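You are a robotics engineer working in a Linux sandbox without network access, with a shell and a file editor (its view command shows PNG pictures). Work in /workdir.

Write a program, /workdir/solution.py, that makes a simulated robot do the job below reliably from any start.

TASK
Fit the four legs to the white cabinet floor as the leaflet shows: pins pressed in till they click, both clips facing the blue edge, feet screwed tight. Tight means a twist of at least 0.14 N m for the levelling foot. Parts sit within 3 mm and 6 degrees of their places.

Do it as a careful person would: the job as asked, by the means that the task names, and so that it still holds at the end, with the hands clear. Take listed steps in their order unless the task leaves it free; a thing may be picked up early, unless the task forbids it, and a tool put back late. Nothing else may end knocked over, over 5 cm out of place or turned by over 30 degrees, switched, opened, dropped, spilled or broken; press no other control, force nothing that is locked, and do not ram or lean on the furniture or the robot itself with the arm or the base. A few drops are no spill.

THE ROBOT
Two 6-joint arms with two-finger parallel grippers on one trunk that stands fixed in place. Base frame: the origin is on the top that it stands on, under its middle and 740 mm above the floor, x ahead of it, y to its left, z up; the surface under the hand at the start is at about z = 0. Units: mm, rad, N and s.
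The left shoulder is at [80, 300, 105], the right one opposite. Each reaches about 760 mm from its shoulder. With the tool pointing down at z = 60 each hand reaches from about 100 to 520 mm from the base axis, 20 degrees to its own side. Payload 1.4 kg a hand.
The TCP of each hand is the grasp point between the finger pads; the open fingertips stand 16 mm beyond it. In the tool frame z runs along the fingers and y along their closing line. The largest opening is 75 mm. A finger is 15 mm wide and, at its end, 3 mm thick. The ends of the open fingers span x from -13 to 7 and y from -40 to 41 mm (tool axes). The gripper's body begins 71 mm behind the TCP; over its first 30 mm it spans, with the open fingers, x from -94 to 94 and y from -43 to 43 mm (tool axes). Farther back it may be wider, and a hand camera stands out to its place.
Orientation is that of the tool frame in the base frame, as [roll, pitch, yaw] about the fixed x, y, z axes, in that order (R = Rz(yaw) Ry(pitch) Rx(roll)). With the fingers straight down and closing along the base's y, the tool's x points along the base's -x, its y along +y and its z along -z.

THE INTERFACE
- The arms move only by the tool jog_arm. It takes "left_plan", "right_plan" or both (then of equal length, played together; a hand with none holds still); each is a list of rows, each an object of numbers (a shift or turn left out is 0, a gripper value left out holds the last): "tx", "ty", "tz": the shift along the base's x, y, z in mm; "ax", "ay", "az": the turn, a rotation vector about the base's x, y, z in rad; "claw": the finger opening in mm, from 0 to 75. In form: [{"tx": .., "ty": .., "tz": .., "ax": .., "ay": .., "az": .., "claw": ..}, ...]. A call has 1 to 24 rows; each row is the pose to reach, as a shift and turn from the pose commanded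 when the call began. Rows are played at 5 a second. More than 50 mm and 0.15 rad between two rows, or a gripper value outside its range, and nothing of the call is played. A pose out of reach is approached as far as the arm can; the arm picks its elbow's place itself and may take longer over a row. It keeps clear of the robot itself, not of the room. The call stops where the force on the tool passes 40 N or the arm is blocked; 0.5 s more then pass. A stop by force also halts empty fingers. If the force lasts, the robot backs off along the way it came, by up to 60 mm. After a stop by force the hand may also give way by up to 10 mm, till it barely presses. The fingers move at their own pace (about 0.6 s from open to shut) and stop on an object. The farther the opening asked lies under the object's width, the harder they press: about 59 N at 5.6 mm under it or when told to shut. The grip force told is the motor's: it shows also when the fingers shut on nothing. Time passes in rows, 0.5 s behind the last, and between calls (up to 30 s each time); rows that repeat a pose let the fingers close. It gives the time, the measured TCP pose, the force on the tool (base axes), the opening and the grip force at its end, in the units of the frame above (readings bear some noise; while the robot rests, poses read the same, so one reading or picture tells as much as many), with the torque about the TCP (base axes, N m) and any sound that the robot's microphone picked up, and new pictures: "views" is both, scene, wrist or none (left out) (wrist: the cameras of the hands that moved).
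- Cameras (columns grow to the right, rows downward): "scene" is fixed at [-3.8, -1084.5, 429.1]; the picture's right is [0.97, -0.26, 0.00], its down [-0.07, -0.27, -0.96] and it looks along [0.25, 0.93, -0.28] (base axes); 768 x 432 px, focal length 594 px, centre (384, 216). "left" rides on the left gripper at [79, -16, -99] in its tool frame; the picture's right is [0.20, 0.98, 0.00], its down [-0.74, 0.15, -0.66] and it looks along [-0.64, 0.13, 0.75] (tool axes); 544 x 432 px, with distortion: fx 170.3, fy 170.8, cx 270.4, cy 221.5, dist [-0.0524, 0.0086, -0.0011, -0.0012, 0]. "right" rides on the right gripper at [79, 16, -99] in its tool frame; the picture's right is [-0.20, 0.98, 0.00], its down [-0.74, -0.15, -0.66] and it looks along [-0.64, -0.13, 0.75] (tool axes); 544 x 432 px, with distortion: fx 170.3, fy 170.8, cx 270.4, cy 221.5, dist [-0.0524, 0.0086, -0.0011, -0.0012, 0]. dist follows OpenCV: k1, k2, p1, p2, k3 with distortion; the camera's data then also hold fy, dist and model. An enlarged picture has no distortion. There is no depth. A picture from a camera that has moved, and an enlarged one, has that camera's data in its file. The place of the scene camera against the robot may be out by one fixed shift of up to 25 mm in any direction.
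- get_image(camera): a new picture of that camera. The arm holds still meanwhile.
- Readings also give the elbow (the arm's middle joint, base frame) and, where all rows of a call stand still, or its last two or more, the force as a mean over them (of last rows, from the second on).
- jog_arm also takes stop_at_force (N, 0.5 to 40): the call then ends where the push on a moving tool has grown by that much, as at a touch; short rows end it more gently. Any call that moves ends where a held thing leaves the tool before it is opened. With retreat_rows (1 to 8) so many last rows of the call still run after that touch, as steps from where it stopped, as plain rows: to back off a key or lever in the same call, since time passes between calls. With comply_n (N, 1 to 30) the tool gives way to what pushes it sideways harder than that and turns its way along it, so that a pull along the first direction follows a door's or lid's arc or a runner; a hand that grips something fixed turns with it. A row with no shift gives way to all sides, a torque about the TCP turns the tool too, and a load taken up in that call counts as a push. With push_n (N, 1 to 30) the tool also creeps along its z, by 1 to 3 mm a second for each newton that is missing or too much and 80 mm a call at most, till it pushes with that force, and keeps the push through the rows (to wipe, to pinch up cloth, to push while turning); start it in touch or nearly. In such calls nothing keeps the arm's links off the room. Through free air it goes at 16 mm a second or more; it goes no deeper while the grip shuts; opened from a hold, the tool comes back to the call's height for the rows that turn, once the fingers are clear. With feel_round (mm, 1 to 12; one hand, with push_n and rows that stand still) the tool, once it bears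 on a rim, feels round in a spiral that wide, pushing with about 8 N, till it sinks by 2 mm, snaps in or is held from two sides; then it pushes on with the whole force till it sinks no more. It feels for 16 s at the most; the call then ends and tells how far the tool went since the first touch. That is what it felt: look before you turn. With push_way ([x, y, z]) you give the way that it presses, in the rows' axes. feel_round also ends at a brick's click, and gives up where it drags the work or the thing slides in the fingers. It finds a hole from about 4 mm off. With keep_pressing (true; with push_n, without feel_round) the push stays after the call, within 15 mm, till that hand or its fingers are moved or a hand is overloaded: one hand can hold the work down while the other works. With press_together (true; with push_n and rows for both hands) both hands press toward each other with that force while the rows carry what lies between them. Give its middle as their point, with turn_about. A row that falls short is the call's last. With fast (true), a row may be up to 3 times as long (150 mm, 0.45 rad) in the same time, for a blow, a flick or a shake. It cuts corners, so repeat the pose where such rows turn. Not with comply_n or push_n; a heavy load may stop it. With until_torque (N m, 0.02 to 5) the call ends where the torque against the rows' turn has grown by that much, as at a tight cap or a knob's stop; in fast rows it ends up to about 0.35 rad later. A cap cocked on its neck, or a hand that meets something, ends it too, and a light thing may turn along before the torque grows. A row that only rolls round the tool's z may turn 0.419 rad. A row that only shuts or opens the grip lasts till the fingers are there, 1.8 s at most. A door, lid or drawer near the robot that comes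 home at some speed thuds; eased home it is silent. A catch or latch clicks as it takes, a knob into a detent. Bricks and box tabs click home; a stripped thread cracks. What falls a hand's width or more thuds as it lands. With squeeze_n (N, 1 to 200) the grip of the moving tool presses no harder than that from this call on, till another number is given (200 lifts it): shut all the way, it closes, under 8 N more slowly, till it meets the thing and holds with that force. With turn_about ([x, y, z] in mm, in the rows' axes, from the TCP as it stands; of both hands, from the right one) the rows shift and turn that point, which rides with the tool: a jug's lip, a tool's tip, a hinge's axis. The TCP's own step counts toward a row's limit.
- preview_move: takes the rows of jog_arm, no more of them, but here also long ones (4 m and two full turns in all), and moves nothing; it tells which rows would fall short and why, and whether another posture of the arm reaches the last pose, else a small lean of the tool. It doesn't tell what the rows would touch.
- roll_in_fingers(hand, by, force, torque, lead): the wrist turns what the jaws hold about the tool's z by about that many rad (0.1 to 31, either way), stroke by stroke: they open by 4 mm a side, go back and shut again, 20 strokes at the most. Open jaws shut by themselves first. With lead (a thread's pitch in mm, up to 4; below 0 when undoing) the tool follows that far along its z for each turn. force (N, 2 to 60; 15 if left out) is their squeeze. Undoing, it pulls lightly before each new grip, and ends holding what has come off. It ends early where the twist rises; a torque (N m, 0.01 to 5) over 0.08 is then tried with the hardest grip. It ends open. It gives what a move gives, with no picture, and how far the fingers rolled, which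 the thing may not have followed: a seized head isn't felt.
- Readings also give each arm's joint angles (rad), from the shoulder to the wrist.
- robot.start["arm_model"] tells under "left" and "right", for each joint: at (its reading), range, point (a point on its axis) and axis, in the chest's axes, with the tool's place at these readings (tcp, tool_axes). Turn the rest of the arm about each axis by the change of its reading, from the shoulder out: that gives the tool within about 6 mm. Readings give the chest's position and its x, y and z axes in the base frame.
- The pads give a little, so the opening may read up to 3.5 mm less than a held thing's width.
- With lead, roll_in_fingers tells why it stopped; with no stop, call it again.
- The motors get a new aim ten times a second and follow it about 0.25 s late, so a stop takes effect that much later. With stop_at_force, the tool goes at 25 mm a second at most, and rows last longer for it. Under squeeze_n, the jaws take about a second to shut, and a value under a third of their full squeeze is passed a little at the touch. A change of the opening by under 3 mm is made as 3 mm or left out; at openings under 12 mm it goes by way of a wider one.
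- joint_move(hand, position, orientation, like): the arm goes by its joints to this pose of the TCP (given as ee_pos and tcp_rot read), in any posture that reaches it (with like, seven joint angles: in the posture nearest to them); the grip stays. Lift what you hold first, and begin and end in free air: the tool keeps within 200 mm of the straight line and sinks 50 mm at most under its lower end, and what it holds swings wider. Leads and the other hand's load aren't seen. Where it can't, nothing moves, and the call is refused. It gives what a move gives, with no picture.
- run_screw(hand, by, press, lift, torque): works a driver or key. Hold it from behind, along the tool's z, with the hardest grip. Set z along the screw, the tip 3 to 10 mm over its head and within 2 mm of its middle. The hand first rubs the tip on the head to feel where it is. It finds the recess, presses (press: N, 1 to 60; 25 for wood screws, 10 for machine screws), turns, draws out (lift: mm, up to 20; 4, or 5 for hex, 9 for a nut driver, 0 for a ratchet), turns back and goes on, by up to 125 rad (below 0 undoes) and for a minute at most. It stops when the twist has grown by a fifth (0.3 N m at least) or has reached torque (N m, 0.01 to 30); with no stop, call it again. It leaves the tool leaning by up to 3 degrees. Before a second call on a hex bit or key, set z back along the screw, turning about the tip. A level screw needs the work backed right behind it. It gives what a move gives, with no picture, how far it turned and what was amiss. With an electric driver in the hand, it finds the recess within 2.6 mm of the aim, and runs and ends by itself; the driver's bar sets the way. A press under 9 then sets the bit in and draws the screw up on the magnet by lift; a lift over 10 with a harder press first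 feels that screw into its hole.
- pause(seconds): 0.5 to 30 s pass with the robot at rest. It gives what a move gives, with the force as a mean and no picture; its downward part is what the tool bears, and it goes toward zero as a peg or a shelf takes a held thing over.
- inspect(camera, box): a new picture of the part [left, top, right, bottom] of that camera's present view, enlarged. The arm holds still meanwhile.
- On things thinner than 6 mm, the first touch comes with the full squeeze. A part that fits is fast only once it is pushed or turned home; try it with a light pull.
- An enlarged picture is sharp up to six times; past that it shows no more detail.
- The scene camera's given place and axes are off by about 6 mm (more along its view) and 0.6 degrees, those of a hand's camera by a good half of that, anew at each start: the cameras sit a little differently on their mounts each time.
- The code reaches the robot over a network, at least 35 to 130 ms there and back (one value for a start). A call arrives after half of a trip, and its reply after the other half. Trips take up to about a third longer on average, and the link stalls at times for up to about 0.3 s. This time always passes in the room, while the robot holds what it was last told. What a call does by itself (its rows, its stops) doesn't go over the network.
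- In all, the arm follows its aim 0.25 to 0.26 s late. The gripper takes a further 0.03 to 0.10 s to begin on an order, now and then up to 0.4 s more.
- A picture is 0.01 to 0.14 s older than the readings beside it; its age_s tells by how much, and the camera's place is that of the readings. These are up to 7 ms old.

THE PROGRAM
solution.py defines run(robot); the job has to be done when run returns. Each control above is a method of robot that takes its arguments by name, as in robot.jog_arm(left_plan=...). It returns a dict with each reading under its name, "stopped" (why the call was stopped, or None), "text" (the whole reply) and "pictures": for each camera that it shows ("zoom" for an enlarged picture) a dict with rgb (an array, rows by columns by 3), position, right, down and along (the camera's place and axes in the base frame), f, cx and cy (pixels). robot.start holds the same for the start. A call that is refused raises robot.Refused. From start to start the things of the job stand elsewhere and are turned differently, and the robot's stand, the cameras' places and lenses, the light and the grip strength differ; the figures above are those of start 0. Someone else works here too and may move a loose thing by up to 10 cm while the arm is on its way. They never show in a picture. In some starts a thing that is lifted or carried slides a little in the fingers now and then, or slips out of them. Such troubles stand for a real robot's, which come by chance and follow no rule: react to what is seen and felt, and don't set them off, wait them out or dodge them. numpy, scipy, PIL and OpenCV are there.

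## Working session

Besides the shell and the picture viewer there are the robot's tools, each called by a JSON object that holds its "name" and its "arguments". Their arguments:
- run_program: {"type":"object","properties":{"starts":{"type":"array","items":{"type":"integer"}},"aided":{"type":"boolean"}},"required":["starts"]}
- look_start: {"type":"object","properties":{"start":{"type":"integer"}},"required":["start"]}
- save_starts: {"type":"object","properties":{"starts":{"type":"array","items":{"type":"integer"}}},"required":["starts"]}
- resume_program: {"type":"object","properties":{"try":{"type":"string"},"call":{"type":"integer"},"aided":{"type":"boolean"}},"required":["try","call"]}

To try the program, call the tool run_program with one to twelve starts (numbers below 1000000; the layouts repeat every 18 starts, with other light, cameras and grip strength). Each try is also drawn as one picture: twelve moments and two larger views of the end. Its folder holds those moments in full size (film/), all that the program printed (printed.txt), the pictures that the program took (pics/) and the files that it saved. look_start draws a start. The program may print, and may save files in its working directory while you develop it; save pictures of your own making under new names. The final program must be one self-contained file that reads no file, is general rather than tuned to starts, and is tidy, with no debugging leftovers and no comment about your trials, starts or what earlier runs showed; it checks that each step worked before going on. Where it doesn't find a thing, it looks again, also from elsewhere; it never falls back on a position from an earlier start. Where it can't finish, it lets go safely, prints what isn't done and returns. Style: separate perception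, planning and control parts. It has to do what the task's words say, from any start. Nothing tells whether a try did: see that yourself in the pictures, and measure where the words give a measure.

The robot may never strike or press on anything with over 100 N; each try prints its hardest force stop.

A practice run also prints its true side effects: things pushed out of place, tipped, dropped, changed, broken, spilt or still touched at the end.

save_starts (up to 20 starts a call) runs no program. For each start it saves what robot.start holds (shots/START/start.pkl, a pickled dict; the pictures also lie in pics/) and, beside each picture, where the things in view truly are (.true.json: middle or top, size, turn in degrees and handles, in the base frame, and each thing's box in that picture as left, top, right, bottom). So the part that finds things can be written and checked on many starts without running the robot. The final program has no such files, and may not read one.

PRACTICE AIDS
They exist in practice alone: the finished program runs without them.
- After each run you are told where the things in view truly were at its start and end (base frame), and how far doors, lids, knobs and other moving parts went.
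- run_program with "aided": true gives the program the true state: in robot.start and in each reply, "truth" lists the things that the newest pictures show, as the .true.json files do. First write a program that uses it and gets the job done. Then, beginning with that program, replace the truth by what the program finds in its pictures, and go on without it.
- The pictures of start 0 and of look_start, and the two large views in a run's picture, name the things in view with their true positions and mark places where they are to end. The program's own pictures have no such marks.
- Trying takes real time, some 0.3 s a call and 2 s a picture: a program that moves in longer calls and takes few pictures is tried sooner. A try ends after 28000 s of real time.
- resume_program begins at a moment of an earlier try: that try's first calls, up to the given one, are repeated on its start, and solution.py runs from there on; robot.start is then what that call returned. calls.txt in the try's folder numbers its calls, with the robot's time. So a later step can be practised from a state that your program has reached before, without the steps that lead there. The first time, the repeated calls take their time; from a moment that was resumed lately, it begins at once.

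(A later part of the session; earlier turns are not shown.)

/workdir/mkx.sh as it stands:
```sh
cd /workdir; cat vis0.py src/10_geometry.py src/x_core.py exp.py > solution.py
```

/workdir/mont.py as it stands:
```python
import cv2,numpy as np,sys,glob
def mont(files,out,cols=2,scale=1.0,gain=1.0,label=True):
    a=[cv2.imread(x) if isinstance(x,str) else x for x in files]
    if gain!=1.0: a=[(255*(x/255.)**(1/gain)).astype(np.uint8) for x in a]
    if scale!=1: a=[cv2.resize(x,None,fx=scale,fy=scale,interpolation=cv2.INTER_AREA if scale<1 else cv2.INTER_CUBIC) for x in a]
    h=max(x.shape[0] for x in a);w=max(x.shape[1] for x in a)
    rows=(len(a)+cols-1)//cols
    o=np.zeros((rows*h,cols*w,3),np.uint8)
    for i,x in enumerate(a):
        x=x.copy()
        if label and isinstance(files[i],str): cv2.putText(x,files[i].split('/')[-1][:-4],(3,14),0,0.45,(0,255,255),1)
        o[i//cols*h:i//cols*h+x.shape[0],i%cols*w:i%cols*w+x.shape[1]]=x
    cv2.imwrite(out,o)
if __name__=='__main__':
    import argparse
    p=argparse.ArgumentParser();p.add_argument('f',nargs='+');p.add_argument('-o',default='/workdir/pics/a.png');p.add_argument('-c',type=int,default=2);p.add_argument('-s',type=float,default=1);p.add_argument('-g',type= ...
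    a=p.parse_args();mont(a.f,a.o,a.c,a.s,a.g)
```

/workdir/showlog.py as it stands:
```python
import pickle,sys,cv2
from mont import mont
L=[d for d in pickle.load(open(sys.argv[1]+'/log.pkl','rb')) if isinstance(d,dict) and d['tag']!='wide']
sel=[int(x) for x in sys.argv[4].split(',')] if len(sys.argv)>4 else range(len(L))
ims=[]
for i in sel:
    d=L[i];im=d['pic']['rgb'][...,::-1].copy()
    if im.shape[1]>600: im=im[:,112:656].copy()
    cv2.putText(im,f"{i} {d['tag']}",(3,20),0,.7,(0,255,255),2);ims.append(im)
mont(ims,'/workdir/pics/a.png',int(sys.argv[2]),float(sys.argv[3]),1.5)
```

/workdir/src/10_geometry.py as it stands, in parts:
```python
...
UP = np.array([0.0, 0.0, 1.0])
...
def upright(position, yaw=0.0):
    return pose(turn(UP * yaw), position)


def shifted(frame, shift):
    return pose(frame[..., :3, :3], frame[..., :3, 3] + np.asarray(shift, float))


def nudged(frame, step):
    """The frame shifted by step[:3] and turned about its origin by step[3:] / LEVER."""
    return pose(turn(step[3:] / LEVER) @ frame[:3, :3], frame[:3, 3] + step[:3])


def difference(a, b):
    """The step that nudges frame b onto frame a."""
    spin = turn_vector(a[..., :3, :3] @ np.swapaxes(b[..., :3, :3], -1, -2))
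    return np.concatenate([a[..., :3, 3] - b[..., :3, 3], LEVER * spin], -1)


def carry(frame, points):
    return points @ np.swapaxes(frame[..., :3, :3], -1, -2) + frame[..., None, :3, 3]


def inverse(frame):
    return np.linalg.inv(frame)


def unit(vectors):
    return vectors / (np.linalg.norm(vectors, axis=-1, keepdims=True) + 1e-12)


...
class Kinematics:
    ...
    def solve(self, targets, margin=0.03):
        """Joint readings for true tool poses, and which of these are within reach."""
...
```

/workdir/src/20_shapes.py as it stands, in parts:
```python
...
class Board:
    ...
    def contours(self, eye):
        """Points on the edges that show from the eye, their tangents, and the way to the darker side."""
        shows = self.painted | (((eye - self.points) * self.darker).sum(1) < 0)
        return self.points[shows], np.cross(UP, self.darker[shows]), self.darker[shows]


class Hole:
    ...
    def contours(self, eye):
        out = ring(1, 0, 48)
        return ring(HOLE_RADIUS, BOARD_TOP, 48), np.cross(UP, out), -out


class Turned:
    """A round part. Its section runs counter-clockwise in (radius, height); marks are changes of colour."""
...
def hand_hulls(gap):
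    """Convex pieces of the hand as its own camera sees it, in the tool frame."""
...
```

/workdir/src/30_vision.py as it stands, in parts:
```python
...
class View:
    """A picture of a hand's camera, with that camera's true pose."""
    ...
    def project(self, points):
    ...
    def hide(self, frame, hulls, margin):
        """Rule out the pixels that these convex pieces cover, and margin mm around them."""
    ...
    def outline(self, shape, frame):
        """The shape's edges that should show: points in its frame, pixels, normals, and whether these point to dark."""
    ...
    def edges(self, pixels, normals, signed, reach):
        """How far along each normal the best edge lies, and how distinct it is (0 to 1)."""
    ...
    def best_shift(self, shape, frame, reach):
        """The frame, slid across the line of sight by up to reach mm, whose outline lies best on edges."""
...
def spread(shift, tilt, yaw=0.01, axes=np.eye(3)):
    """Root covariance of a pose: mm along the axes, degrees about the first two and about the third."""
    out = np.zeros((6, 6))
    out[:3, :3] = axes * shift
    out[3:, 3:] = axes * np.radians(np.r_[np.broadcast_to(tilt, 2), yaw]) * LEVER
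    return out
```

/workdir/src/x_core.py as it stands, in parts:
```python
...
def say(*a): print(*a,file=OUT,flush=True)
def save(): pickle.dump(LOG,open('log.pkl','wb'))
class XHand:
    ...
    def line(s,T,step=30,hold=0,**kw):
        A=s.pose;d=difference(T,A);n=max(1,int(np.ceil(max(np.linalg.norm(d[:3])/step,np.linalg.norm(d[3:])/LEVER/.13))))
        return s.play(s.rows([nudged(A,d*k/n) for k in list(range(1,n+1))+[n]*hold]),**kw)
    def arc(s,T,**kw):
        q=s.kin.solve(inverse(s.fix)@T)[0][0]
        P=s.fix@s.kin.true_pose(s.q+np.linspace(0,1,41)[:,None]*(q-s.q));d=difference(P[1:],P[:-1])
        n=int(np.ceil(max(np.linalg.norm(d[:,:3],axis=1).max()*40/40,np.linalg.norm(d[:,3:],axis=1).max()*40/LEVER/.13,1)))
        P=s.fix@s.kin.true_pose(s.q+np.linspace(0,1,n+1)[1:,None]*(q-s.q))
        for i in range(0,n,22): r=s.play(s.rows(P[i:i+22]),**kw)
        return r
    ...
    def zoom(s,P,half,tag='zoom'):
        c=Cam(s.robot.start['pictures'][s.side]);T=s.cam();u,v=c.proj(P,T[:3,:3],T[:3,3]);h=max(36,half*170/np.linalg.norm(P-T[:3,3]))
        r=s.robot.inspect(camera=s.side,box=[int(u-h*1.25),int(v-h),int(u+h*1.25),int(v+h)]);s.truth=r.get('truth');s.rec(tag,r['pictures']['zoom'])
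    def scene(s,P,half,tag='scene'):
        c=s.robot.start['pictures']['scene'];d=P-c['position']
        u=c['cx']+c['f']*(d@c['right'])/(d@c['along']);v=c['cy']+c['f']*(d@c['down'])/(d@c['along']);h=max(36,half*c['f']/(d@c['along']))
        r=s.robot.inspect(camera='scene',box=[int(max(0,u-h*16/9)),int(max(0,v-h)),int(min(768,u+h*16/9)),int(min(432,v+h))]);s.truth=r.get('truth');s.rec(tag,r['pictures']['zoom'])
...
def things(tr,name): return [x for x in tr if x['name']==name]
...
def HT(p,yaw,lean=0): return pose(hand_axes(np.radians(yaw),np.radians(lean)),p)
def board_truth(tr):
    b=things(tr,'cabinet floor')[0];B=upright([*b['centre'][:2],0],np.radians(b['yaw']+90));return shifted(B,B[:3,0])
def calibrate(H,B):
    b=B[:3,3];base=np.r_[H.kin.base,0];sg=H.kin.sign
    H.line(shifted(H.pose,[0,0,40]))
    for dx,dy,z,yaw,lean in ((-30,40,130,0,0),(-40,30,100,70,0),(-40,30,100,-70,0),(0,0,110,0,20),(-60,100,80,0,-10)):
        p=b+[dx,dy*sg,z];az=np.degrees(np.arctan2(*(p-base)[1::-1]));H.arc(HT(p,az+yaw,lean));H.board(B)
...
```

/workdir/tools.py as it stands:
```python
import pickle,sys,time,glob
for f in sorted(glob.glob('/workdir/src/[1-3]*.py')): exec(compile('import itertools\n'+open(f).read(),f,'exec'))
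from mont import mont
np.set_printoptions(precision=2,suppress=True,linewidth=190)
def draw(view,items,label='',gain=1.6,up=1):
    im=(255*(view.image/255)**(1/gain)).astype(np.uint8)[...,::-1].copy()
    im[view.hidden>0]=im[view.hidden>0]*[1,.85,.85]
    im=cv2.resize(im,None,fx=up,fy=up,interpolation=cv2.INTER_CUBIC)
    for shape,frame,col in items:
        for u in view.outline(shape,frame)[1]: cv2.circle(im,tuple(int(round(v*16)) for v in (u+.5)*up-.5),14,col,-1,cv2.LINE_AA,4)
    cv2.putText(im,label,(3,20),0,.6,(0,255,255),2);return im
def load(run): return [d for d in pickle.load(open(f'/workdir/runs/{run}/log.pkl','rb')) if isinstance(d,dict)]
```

View /workdir/pics/a.png

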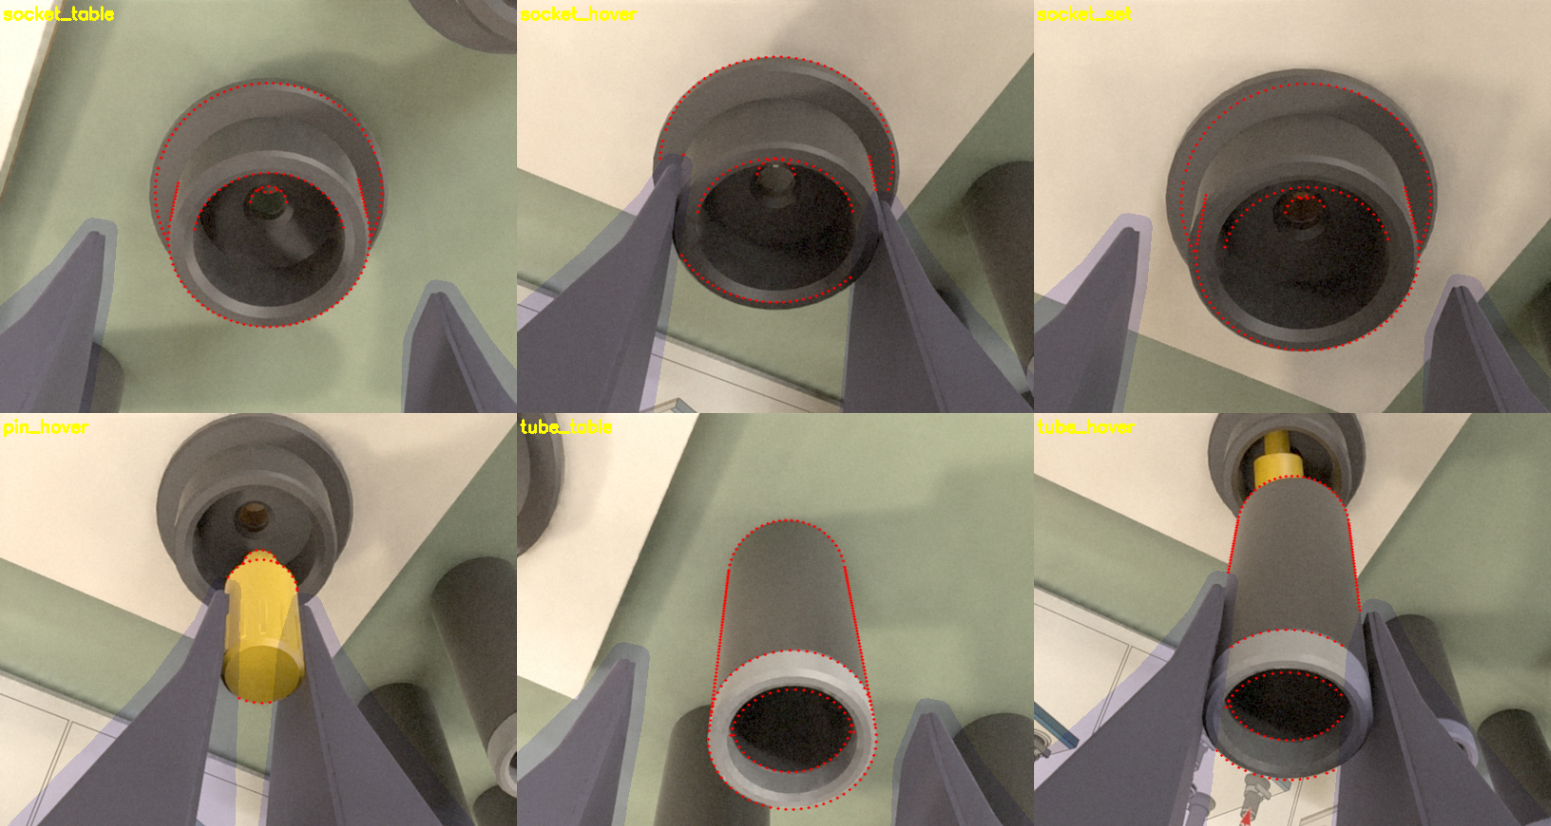

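```bash
cd /workdir; cp exp.py exp_old1.py; cat > exp.py <<'E'
def run(robot):
    H=XHand(robot,'left');tr=robot.start['truth'];B=board_truth(tr);calibrate(H,B)
    try:
        def P(name,i): return np.array(things(tr,name)[i]['centre'])
        for name,i,tag,half in (('leg socket',3,'socket',36),('leg tube',0,'tube',55),('toe kick clip',0,'clip',36),('levelling foot',0,'foot',36),('locking pin',0,'pin',32)):
            p=P(name,i);az=np.degrees(np.arctan2(p[1]-300,p[0]-60));say(name,things(tr,name)[i])
            for yaw,lean,back,z in ((0,0,0,110),(80,-25,25,120),(-80,25,0,100),(0,25,-10,100)):
                T=HT([p[0],p[1],z],az+yaw,lean);T=shifted(T,-back*T[:3,0]*[1,1,0])
                if not H.kin.solve(T)[1][0]: say('skip',tag,yaw);continue
                H.arc(T);H.zoom(p,half,tag)
            H.scene(p,45,tag+'_scene')
    finally: save()
E
sh mkx.sh
```

```text
(no output)
```

{"name": "run_program", "arguments": {"starts": [10], "aided": true}}

```text
start 10: the program ran to its end; ended at 74 s after 54 calls; force stops 0; side effects: none; picture: runs/009_start10/film.png
truly, at the start (base frame, mm): cabinet floor middle [300.0, 365.0, 9.0], turned -86.0 degrees; leg socket middle [100.0, 457.0, 18.0], turned -73.0 degrees; leg tube middle [370.0, 541.0, 40.0], turned -92.0 degrees; toe kick clip middle [264.0, 143.0, 7.0], turned -88.0 degrees; leg socket middle [118.0, 608.0, 18.0], turned -86.0 degrees; leg tube middle [385.0, 632.0, 40.0], turned -101.0 degrees; toe kick clip middle [259.0, 52.0, 7.0], turned -93.0 degrees; leg socket middle [205.0, 565.0, 18.0], turned -105.0 degrees; leg tube middle [429.0, 556.0, 40.0], turned -71.0 degrees; leg socket middle [283.0, 557.0, 18.0], turned -81.0 degrees; leg tube middle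 [445.0, 639.0, 40.0], turned -89.0 degrees; locking pin middle [195.0, 184.0, 27.0], turned -90.0 degrees; levelling foot middle [342.0, 160.0, 19.0], turned -101.0 degrees; locking pin middle [195.0, 138.0, 27.0], turned -90.0 degrees; levelling foot middle [351.0, 65.0, 19.0], turned -102.0 degrees; locking pin middle [195.0, 92.0, 27.0], turned -90.0 degrees
truly, at the end (base frame, mm): cabinet floor middle [300.0, 365.0, 9.0], turned -86.0 degrees; leg socket middle [100.0, 457.0, 18.0], turned -73.0 degrees; leg tube middle [370.0, 541.0, 40.0], turned -92.0 degrees; toe kick clip middle [264.0, 143.0, 7.0], turned -88.0 degrees; leg socket middle [118.0, 608.0, 18.0], turned -86.0 degrees; leg tube middle [385.0, 632.0, 40.0], turned -101.0 degrees; toe kick clip middle [259.0, 52.0, 7.0], turned -93.0 degrees; leg socket middle [205.0, 565.0, 18.0], turned -105.0 degrees; leg tube middle [429.0, 556.0, 40.0], turned -71.0 degrees; leg socket middle [283.0, 557.0, 18.0], turned -81.0 degrees; leg tube middle [445.0, 639.0, 40.0], turned -89.0 degrees; locking pin middle [195.0, 184.0, 27.0], turned -90.0 degrees; levelling foot middle [342.0, 160.0, 19.0], turned -101.0 degrees; locking pin middle [195.0, 138.0, 27.0], turned -90.0 degrees; levelling foot middle [351.0, 65.0, 19.0], turned -102.0 degrees; locking pin middle [195.0, 92.0, 27.0], turned -90.0 degrees
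```

```bash
cd /workdir; grep -v board runs/009_start10/out.txt | cut -c1-200; python showlog.py runs/009_start10 5 0.72
```

```text
unreachable [397.09 296.32 149.37]
leg socket {'name': 'leg socket', 'centre': [283.0, 557.0, 18.0], 'size': [52.0, 52.0, 35.0], 'yaw': -81.0, 'tilt': 0, 'foot_top_z': [0.0, 35.0]}
leg tube {'name': 'leg tube', 'centre': [370.0, 541.0, 40.0], 'size': [31.0, 31.0, 80.0], 'yaw': -92.0, 'tilt': 0, 'foot_top_z': [0.0, 80.0]}
skip tube 80
toe kick clip {'name': 'toe kick clip', 'centre': [264.0, 143.0, 7.0], 'size': [42.0, 50.0, 14.0], 'yaw': -88.0, 'tilt': 0, 'foot_top_z': [0.0, 14.0]}
levelling foot {'name': 'levelling foot', 'centre': [342.0, 160.0, 19.0], 'size': [50.0, 49.0, 38.0], 'yaw': -101.0, 'tilt': 0, 'foot_top_z': [0.0, 39.0]}
locking pin {'name': 'locking pin', 'centre': [195.0, 184.0, 27.0], 'size': [16.0, 16.0, 44.0], 'yaw': -90.0, 'tilt': 0, 'foot_top_z': [5.0, 49.0]}
```

View /workdir/pics/a.png

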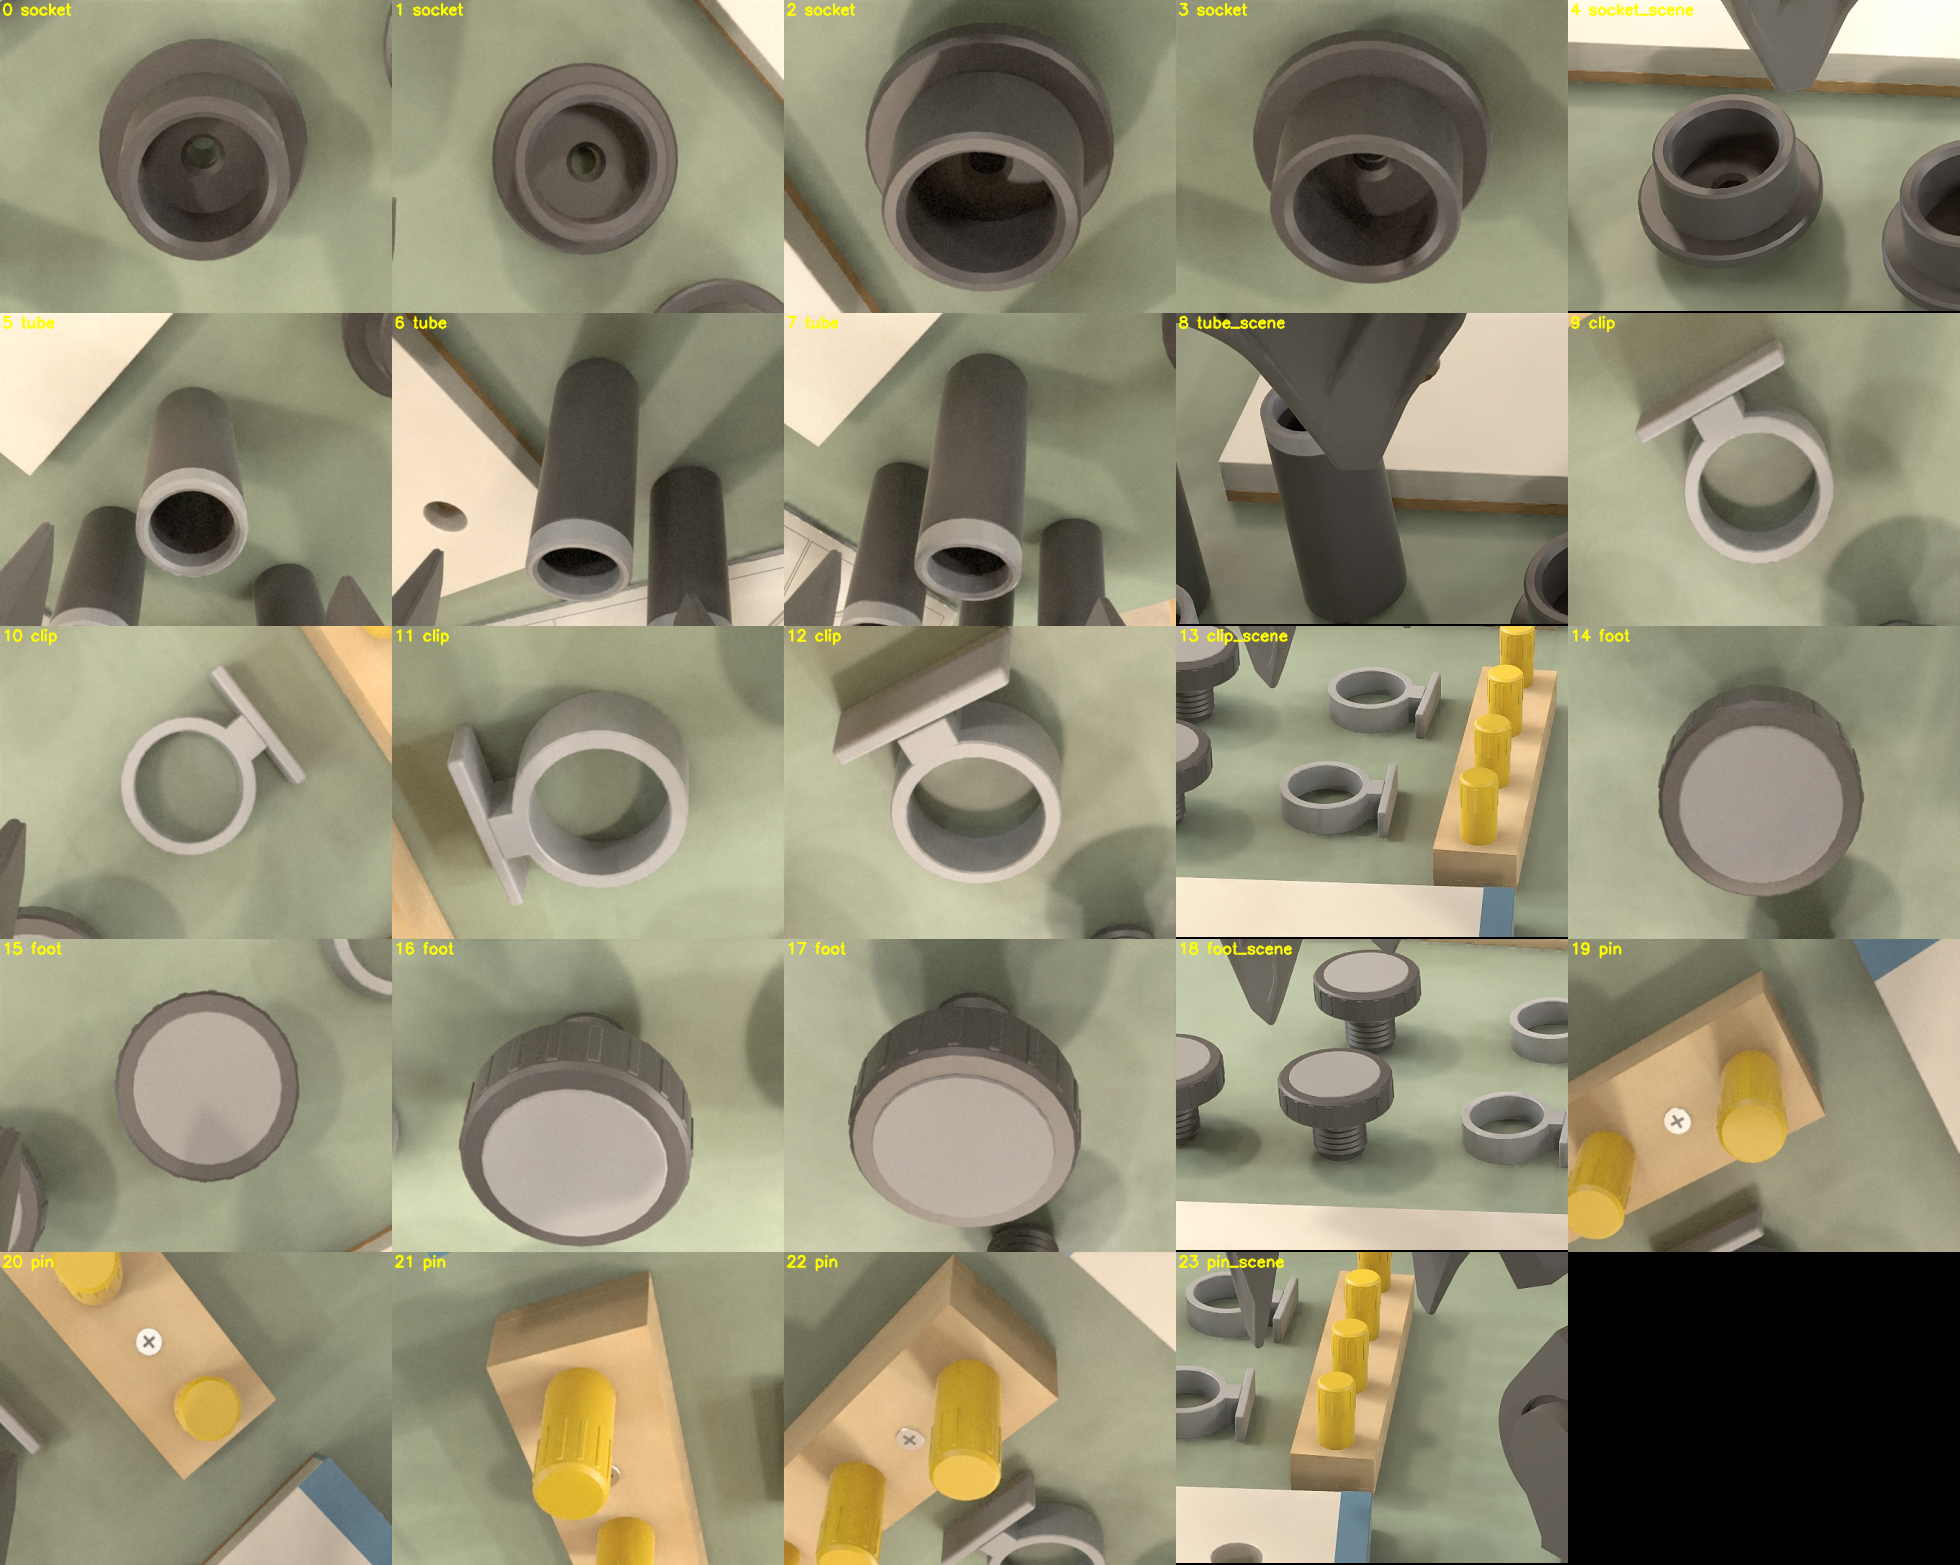

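```bash
cd /workdir; cat > t2.py <<'E'
from tools import *
from scipy.optimize import minimize
import matplotlib; matplotlib.use('Agg')
E
python t2.py 2>&1 | tail -1; cat > t2.py <<'E'
from tools import *
from scipy.optimize import minimize
L=[d for d in load('009_start10') if d['tag']!='wide']
def grads(v,s=1.3):
    g=cv2.GaussianBlur(np.log(v.image.mean(-1)+15),None,s);return np.stack([cv2.Sobel(g,-1,1,0),cv2.Sobel(g,-1,0,1)],-1)/8
th=np.arange(120)*np.pi/60;C=np.c_[np.cos(th),np.sin(th),0*th];Tn=np.c_[-np.sin(th),np.cos(th),0*th]
def sc(v,G,p,r,z):
    r=np.asarray(r,float);z=np.asarray(z,float)
    P=p+r[...,None,None]*C+z[...,None,None]*UP;u=v.project(P);t=unit(v.project(P+.1*Tn)-u)
    g=cv2.remap(G,u.reshape(-1,120,2).astype(np.float32),None,cv2.INTER_LINEAR).reshape(u.shape)
    return np.sqrt(np.clip(np.abs(g[...,0]*t[...,1]-g[...,1]*t[...,0])-np.abs((g*t).sum(-1)),0,.06)).mean(-1)
out=[]
for k,idx,p,zr,rr in (('socket',(0,1,2,3),(283,557,0),(-2,38),(2,28)),('tube',(5,6,7),(370,541,0),(45,85),(2,28)),('clip',(9,10,11,12),None,(-2,38),(2,28)),('foot',(14,15,16,17),(342,160,0),(2,42),(2,28))):
    V=[View(L[i]['pic'],L[i]['cam']) for i in idx];G=[grads(v) for v in V];G2=[grads(v,3) for v in V]
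    p=np.array(p if p else (269,143,0),float)
    seed={'socket':[(20,35),(17,35),(26,13)],'tube':[(15.3,79.5),(15.5,73),(12,80)],'clip':[(19,14),(16,14)],'foot':[(20,38.5)]}[k]
    R,Z=np.meshgrid(np.arange(*rr,.1),np.arange(*zr,.1))
    ps=[]
    for v,g,g2 in zip(V,G,G2):
        best=(0,0,0)
        s=np.array(seed)
        grid=np.stack(np.meshgrid(np.arange(-3,3.1,.25),np.arange(-3,3.1,.25)),-1).reshape(-1,2)
        val=[sc(v,g2,p+[a,b,0],s[:,0],s[:,1]).sum() for a,b in grid];ps.append(p+np.r_[grid[np.argmax(val)],0])
    print(k,np.array(ps))
    S=sum(np.array([sc(v,g,q,R[j],Z[j]) for j in range(len(R))]) for v,g,q in zip(V,G,ps))
    S=(S-S.min())/(S.max()-S.min());im=cv2.applyColorMap((S[::-1]*255).astype(np.uint8),cv2.COLORMAP_INFERNO);im=cv2.resize(im,None,fx=1.8,fy=1.8)
    for r in range(5,28,5): x=int((r-rr[0])*18);cv2.line(im,(x,0),(x,720),(90,90,90),1);cv2.putText(im,str(r),(x,715),0,.5,(255,255,255),1)
    for z in range(0,90,5):
        if zr[0]<z<zr[1]: y=int((zr[1]-z)*18);cv2.line(im,(0,y),(500,y),(90,90,90),1);cv2.putText(im,str(z),(0,y),0,.5,(255,255,255),1)
    out.append(im)
mont(out,'pics/a.png',4,1)
E
time python t2.py
```

```text
ModuleNotFoundError: No module named 'matplotlib'
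socket [[280.25 557.5    0.  ]
 [283.25 559.75   0.  ]
 [283.   558.     0.  ]
 [282.75 556.25   0.  ]]
tube [[370.25 539.5    0.  ]
 [369.5  541.5    0.  ]
 [369.5  538.75   0.  ]]
clip [[266.   141.     0.  ]
 [267.25 143.     0.  ]
 [267.25 141.5    0.  ]
 [266.   142.75   0.  ]]
foot [[339.5  159.     0.  ]
 [339.5  158.25   0.  ]
 [340.25 157.75   0.  ]
 [340.   157.75   0.  ]]
real	1m27.481s
user	1m15.397s
sys	0m0.294s
```

View /workdir/pics/a.png

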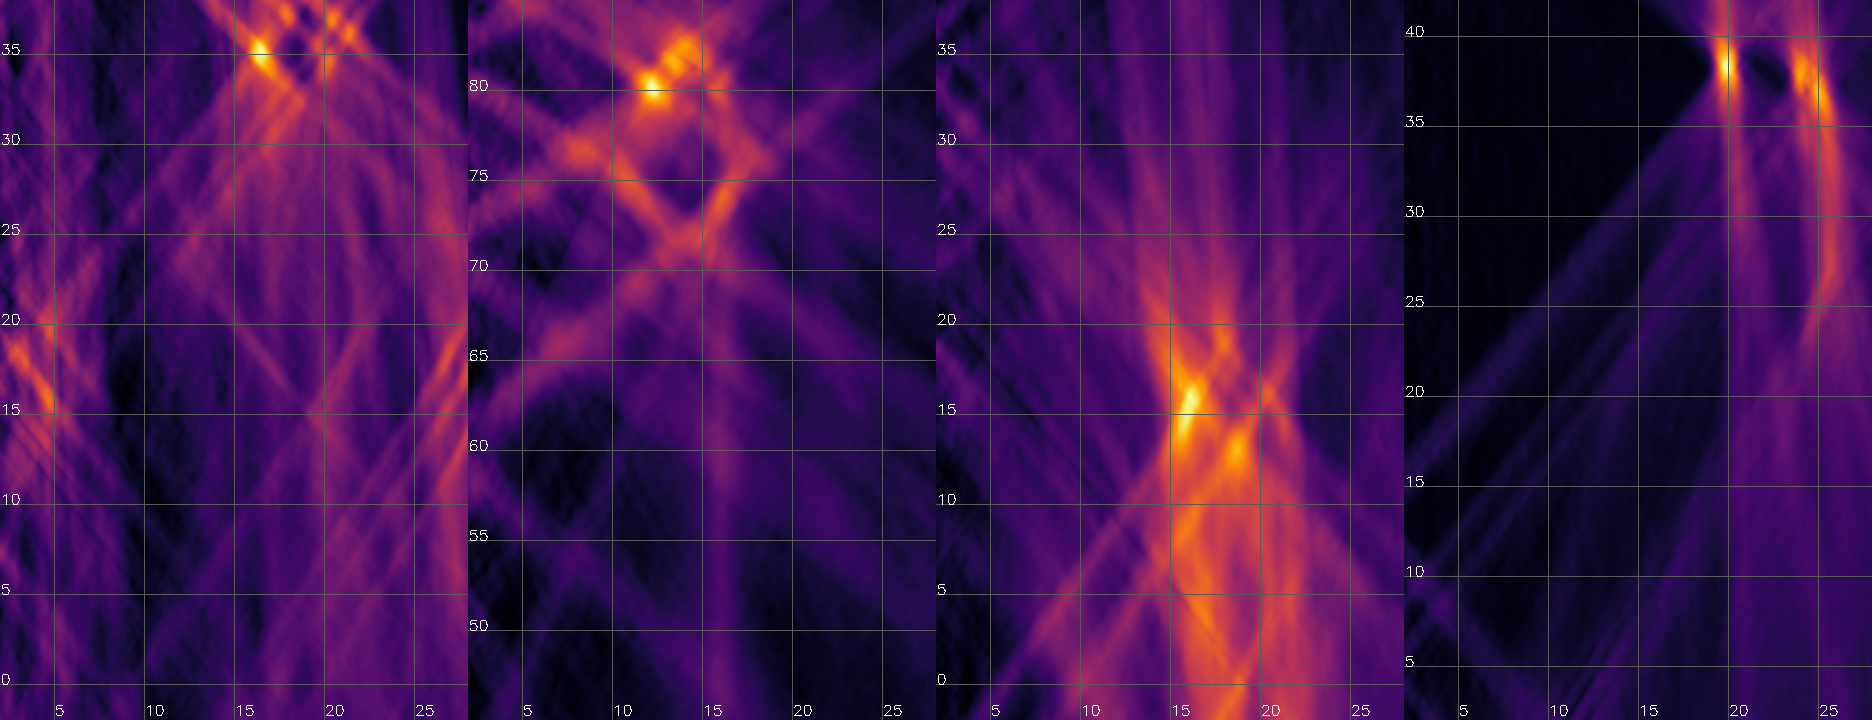

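```bash
cd /workdir; cat > t3.py <<'E'
from tools import *
L=[d for d in load('009_start10') if d['tag']!='wide']
ims=[]
for i,box in ((1,(120,70,420,370)),(0,(120,40,450,370)),(4,(190,100,490,400)),(2,(100,20,480,420)),(6,(150,230,360,432)),(18,(230,120,440,330))):
    im=L[i]['pic']['rgb'][box[1]:box[3],box[0]:box[2],::-1].astype(np.float32)
    im=np.clip(im/np.percentile(im,75)*200,0,255).astype(np.uint8)
    ims.append(cv2.resize(im,None,fx=640/max(im.shape),fy=640/max(im.shape),interpolation=cv2.INTER_CUBIC))
mont(ims,'pics/a.png',3,1,1.3)
E
python t3.py
```

```text
(no output)
```

View /workdir/pics/a.png

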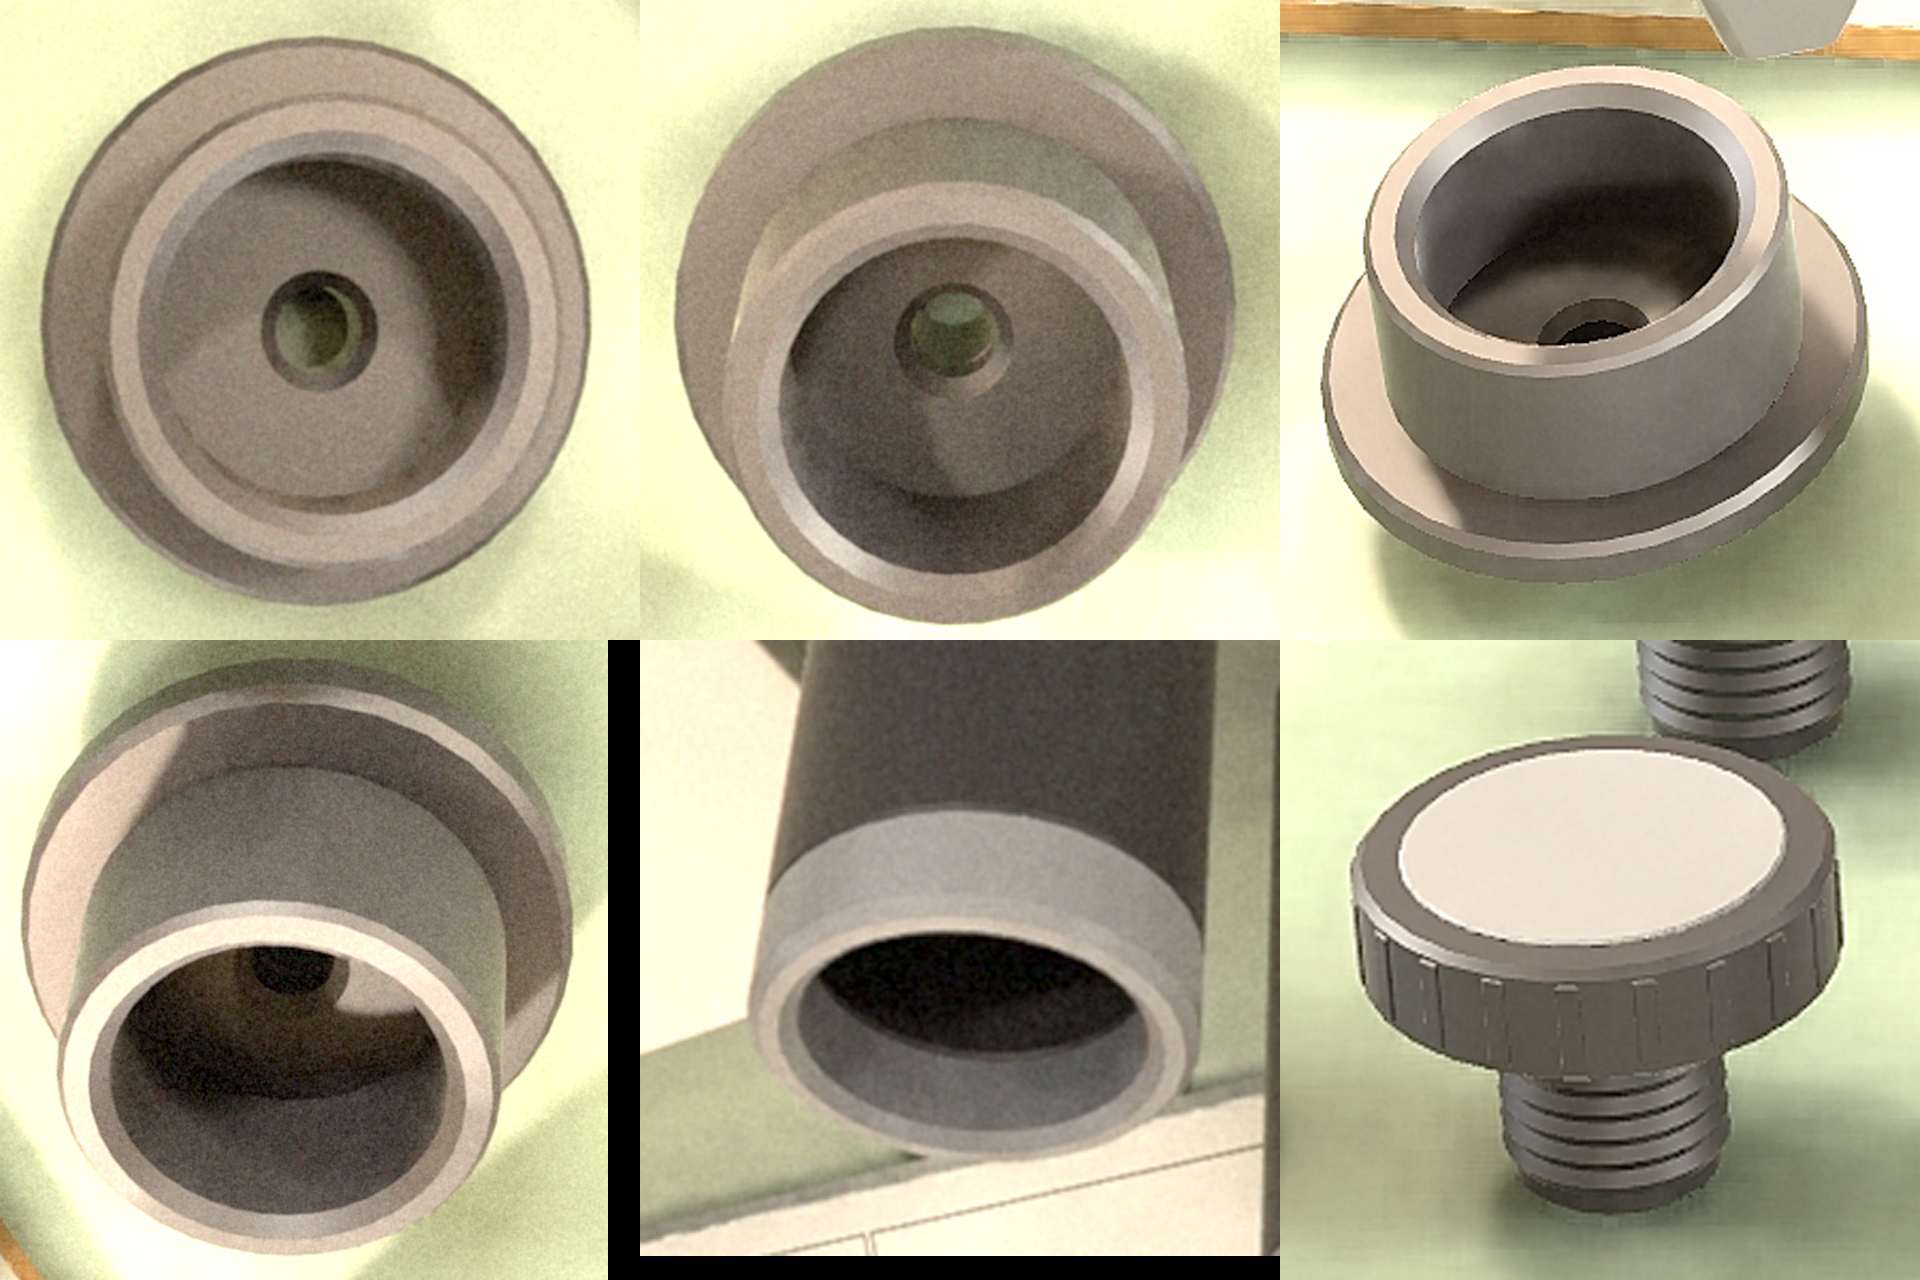

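```bash
cd /workdir; cat > t4.py <<'E'
from tools import *
from scipy.optimize import least_squares
L=[d for d in load('009_start10') if d['tag']!='wide']
def socket(a):
    rf,zf0,zf1,rc,ri,zfl,rb,cs,ci,co=a
    return Turned([(rb,0),(9,0),(10,1),(10,zf0),(rf,zf0),(rf,zf1-co),(rf-co,zf1),(rc,zf1),(rc,35-co),(rc-co,35),(ri+ci,35),(ri,35-ci),(ri,zfl),(rb+cs,zfl),(rb,zfl-cs)],marks=range(4,15))
def tube(a):
    rb,rc,zc,ri,ci,co,zi=a
    return Turned([(ri,0),(rb-1,0),(rb,1),(rb,zc-.01),(rc,zc),(rc,80-co),(rc-co,80),(ri+ci,80),(ri,80-ci),(ri,zi)],marks=(4,5,6,7,8,9))
def foot(a):
    r,z0,z1,c,rp=a
    return Turned([(0,0),(10,0),(11,1),(11,z0),(r,z0),(r,z1-c),(r-c,z1),(rp,z1),(rp,38.5),(0,38.5)],marks=(5,6,8))
def pin(a):
    r,c,z=a
    return Turned([(0,0),(3,0),(4,1),(4,z),(r,z),(r,44-c),(r-c,44),(0,44)],marks=(5,6))
def clip(a):
    ri,ro,x0,x1,w,n,h=a
    return Turned([(ri,0),(ro,0),(ro,h),(ri,h)],marks=(2,3),plates=[((x0,-w,0),(x1,w,14)),((x1,-n,0),(-ro+1,n,h))])
J={'socket':(socket,[26,11,15,20,15.2,15,4.15,1.4,1.5,1],(0,1,2,3),(283,557,0)),
   'tube':(tube,[15,15.3,72,12,1.2,.8,72],(5,6,7),(370,541,0)),
   'foot':(foot,[24.6,24,38,1.2,20],(14,15,16,17),(340,159,0)),
   'pin':(pin,[8,1,14],(19,20,21,22),(195,184,5)),
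   'clip':(clip,[16,19.5,-30,-27,21,4.5,14],(9,10,11,12),(267,142,0))}
ims=[]
for k in sys.argv[1:]:
    mk,a,idx,p=J[k];a=np.array(a,float);S=mk(a);V=[View(L[i]['pic'],L[i]['cam']).hide(L[i]['pose'],hand_hulls(75),1) for i in idx];F=[]
    for v in V:
        c=[]
        for dz in (-3,-1.5,0,1.5,3):
          for yaw in ((-6,0,6,12) if k=='clip' else (0,)):
            P=upright(p,np.radians(yaw));f,s=v.best_shift(S,shifted(P,dz*v.camera[:3,2]),4);f=Fit(S,[v],P,spread([3,3,3],.3,10 if k=='clip' else .01),f,(2.5,2,1.5,1.5));c.append((f.support,f.frame))
        F.append(max(c,key=lambda c:c[0])[1])
    for it in range(8):
        S=mk(a);M=[]
        for v,f in zip(V,F):
            pts,px,n,sg=v.outline(S,f);m,w=v.edges(px,n,sg,3 if it<3 else 2);M.append((pts,px+m[:,None]*n,n,w))
        # how each contour point moves with each dimension: nearest point of the changed model
        D=[]
        for j in range(len(a)):
            S2=mk(a+.02*np.eye(len(a))[j]);dd=[]
            for v,f,(pts,e,n,w) in zip(V,F,M):
                eye=carry(inverse(f),v.camera[None,:3,3])[0];q,t,_=S2.contours(eye,.3)
                from scipy.spatial import cKDTree
                i=cKDTree(q).query(pts)[1];d=q[i]-pts;d-=t[i]*(d*t[i]).sum(1)[:,None];d[np.linalg.norm(d,axis=1)>.06]=0;dd.append(d/.02)
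            D.append(dd)
        def res(x):
            da=x[:len(a)];r=[da*.7]
            for i,(v,f,(pts,e,n,w)) in enumerate(zip(V,F,M)):
                y=x[len(a)+6*i:][:6];g=nudged(f,y);P=pts+sum(da[j]*D[j][i] for j in range(len(a)))
                r.append(((v.project(carry(g,P))-e)*n).sum(1)*np.sqrt(w));o=difference(g,upright(p));r.append(o*[.3,.3,.6,1,1,.02 if k=='clip' else 10])
            return np.concatenate(r)
        s=least_squares(res,np.zeros(len(a)+6*len(V)),loss='cauchy',f_scale=.5,max_nfev=8).x
        a=a+s[:len(a)];F=[nudged(f,s[len(a)+6*i:][:6]) for i,f in enumerate(F)]
    print(k,a);S=mk(a)
    for v,f in zip(V,F): print('  ',difference(f,upright(p)));ims.append(draw(v,[(S,f,(0,0,255))],k))
mont(ims,'pics/a.png',4,.9)
E
time python t4.py socket tube foot pin clip
```

```text
socket [26.2   9.94 14.67 20.01 14.96 14.65  4.25  1.15  1.78  0.91]
   [-2.96  1.9  -0.17 -3.18  4.66  0.  ]
   [ 0.95 -0.47  0.14 -1.81 -1.42  0.  ]
   [-0.27 -0.53  3.   -4.84 -7.9   0.  ]
   [ 0.75  0.27 -1.6  -0.94 -1.23  0.  ]
tube [15.96 16.07 72.25 12.42  1.24  1.03 71.56]
   [ 0.53 -1.05 -0.32  0.58  0.96 -0.  ]
   [0.35 0.78 0.59 1.4  0.09 0.  ]
   [ 0.08 -0.79  0.72  0.97  0.89  0.  ]
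foot [24.89 25.81 38.24  1.   19.96]
   [-0.9  -0.15 -0.27 -1.15  1.92  0.  ]
   [-0.65 -0.98  0.04 -0.11  0.28  0.  ]
   [ 0.2  -1.28  0.21 -1.43  0.47 -0.  ]
   [-1.35 -0.94  0.33 -0.59  1.23  0.  ]
pin [ 8.03  1.01 14.35]
   [-3.61 -2.14 -0.07 -1.51  2.76  0.  ]
   [-1.85 -0.06 -0.43  3.43 -1.02 -0.  ]
   [-2.62 -1.88  0.42 -0.54  0.17 -0.  ]
   [-3.16 -0.89  0.58 -0.57  1.99  0.  ]
clip [ 16.59  20.5  -30.64 -27.81  21.71   5.38  13.05]
   [ -0.48  -2.69  -0.47  -2.62  -0.83 -18.08]
   [-0.38 -0.75 -0.21 -5.37  2.54 38.36]
   [ -0.14  -2.15   0.94  -1.47  -0.07 -11.87]
   [ -0.74  -0.79   0.43  -0.7    1.5  -27.48]
real	0m44.265s
user	0m49.945s
sys	0m0.519s
```

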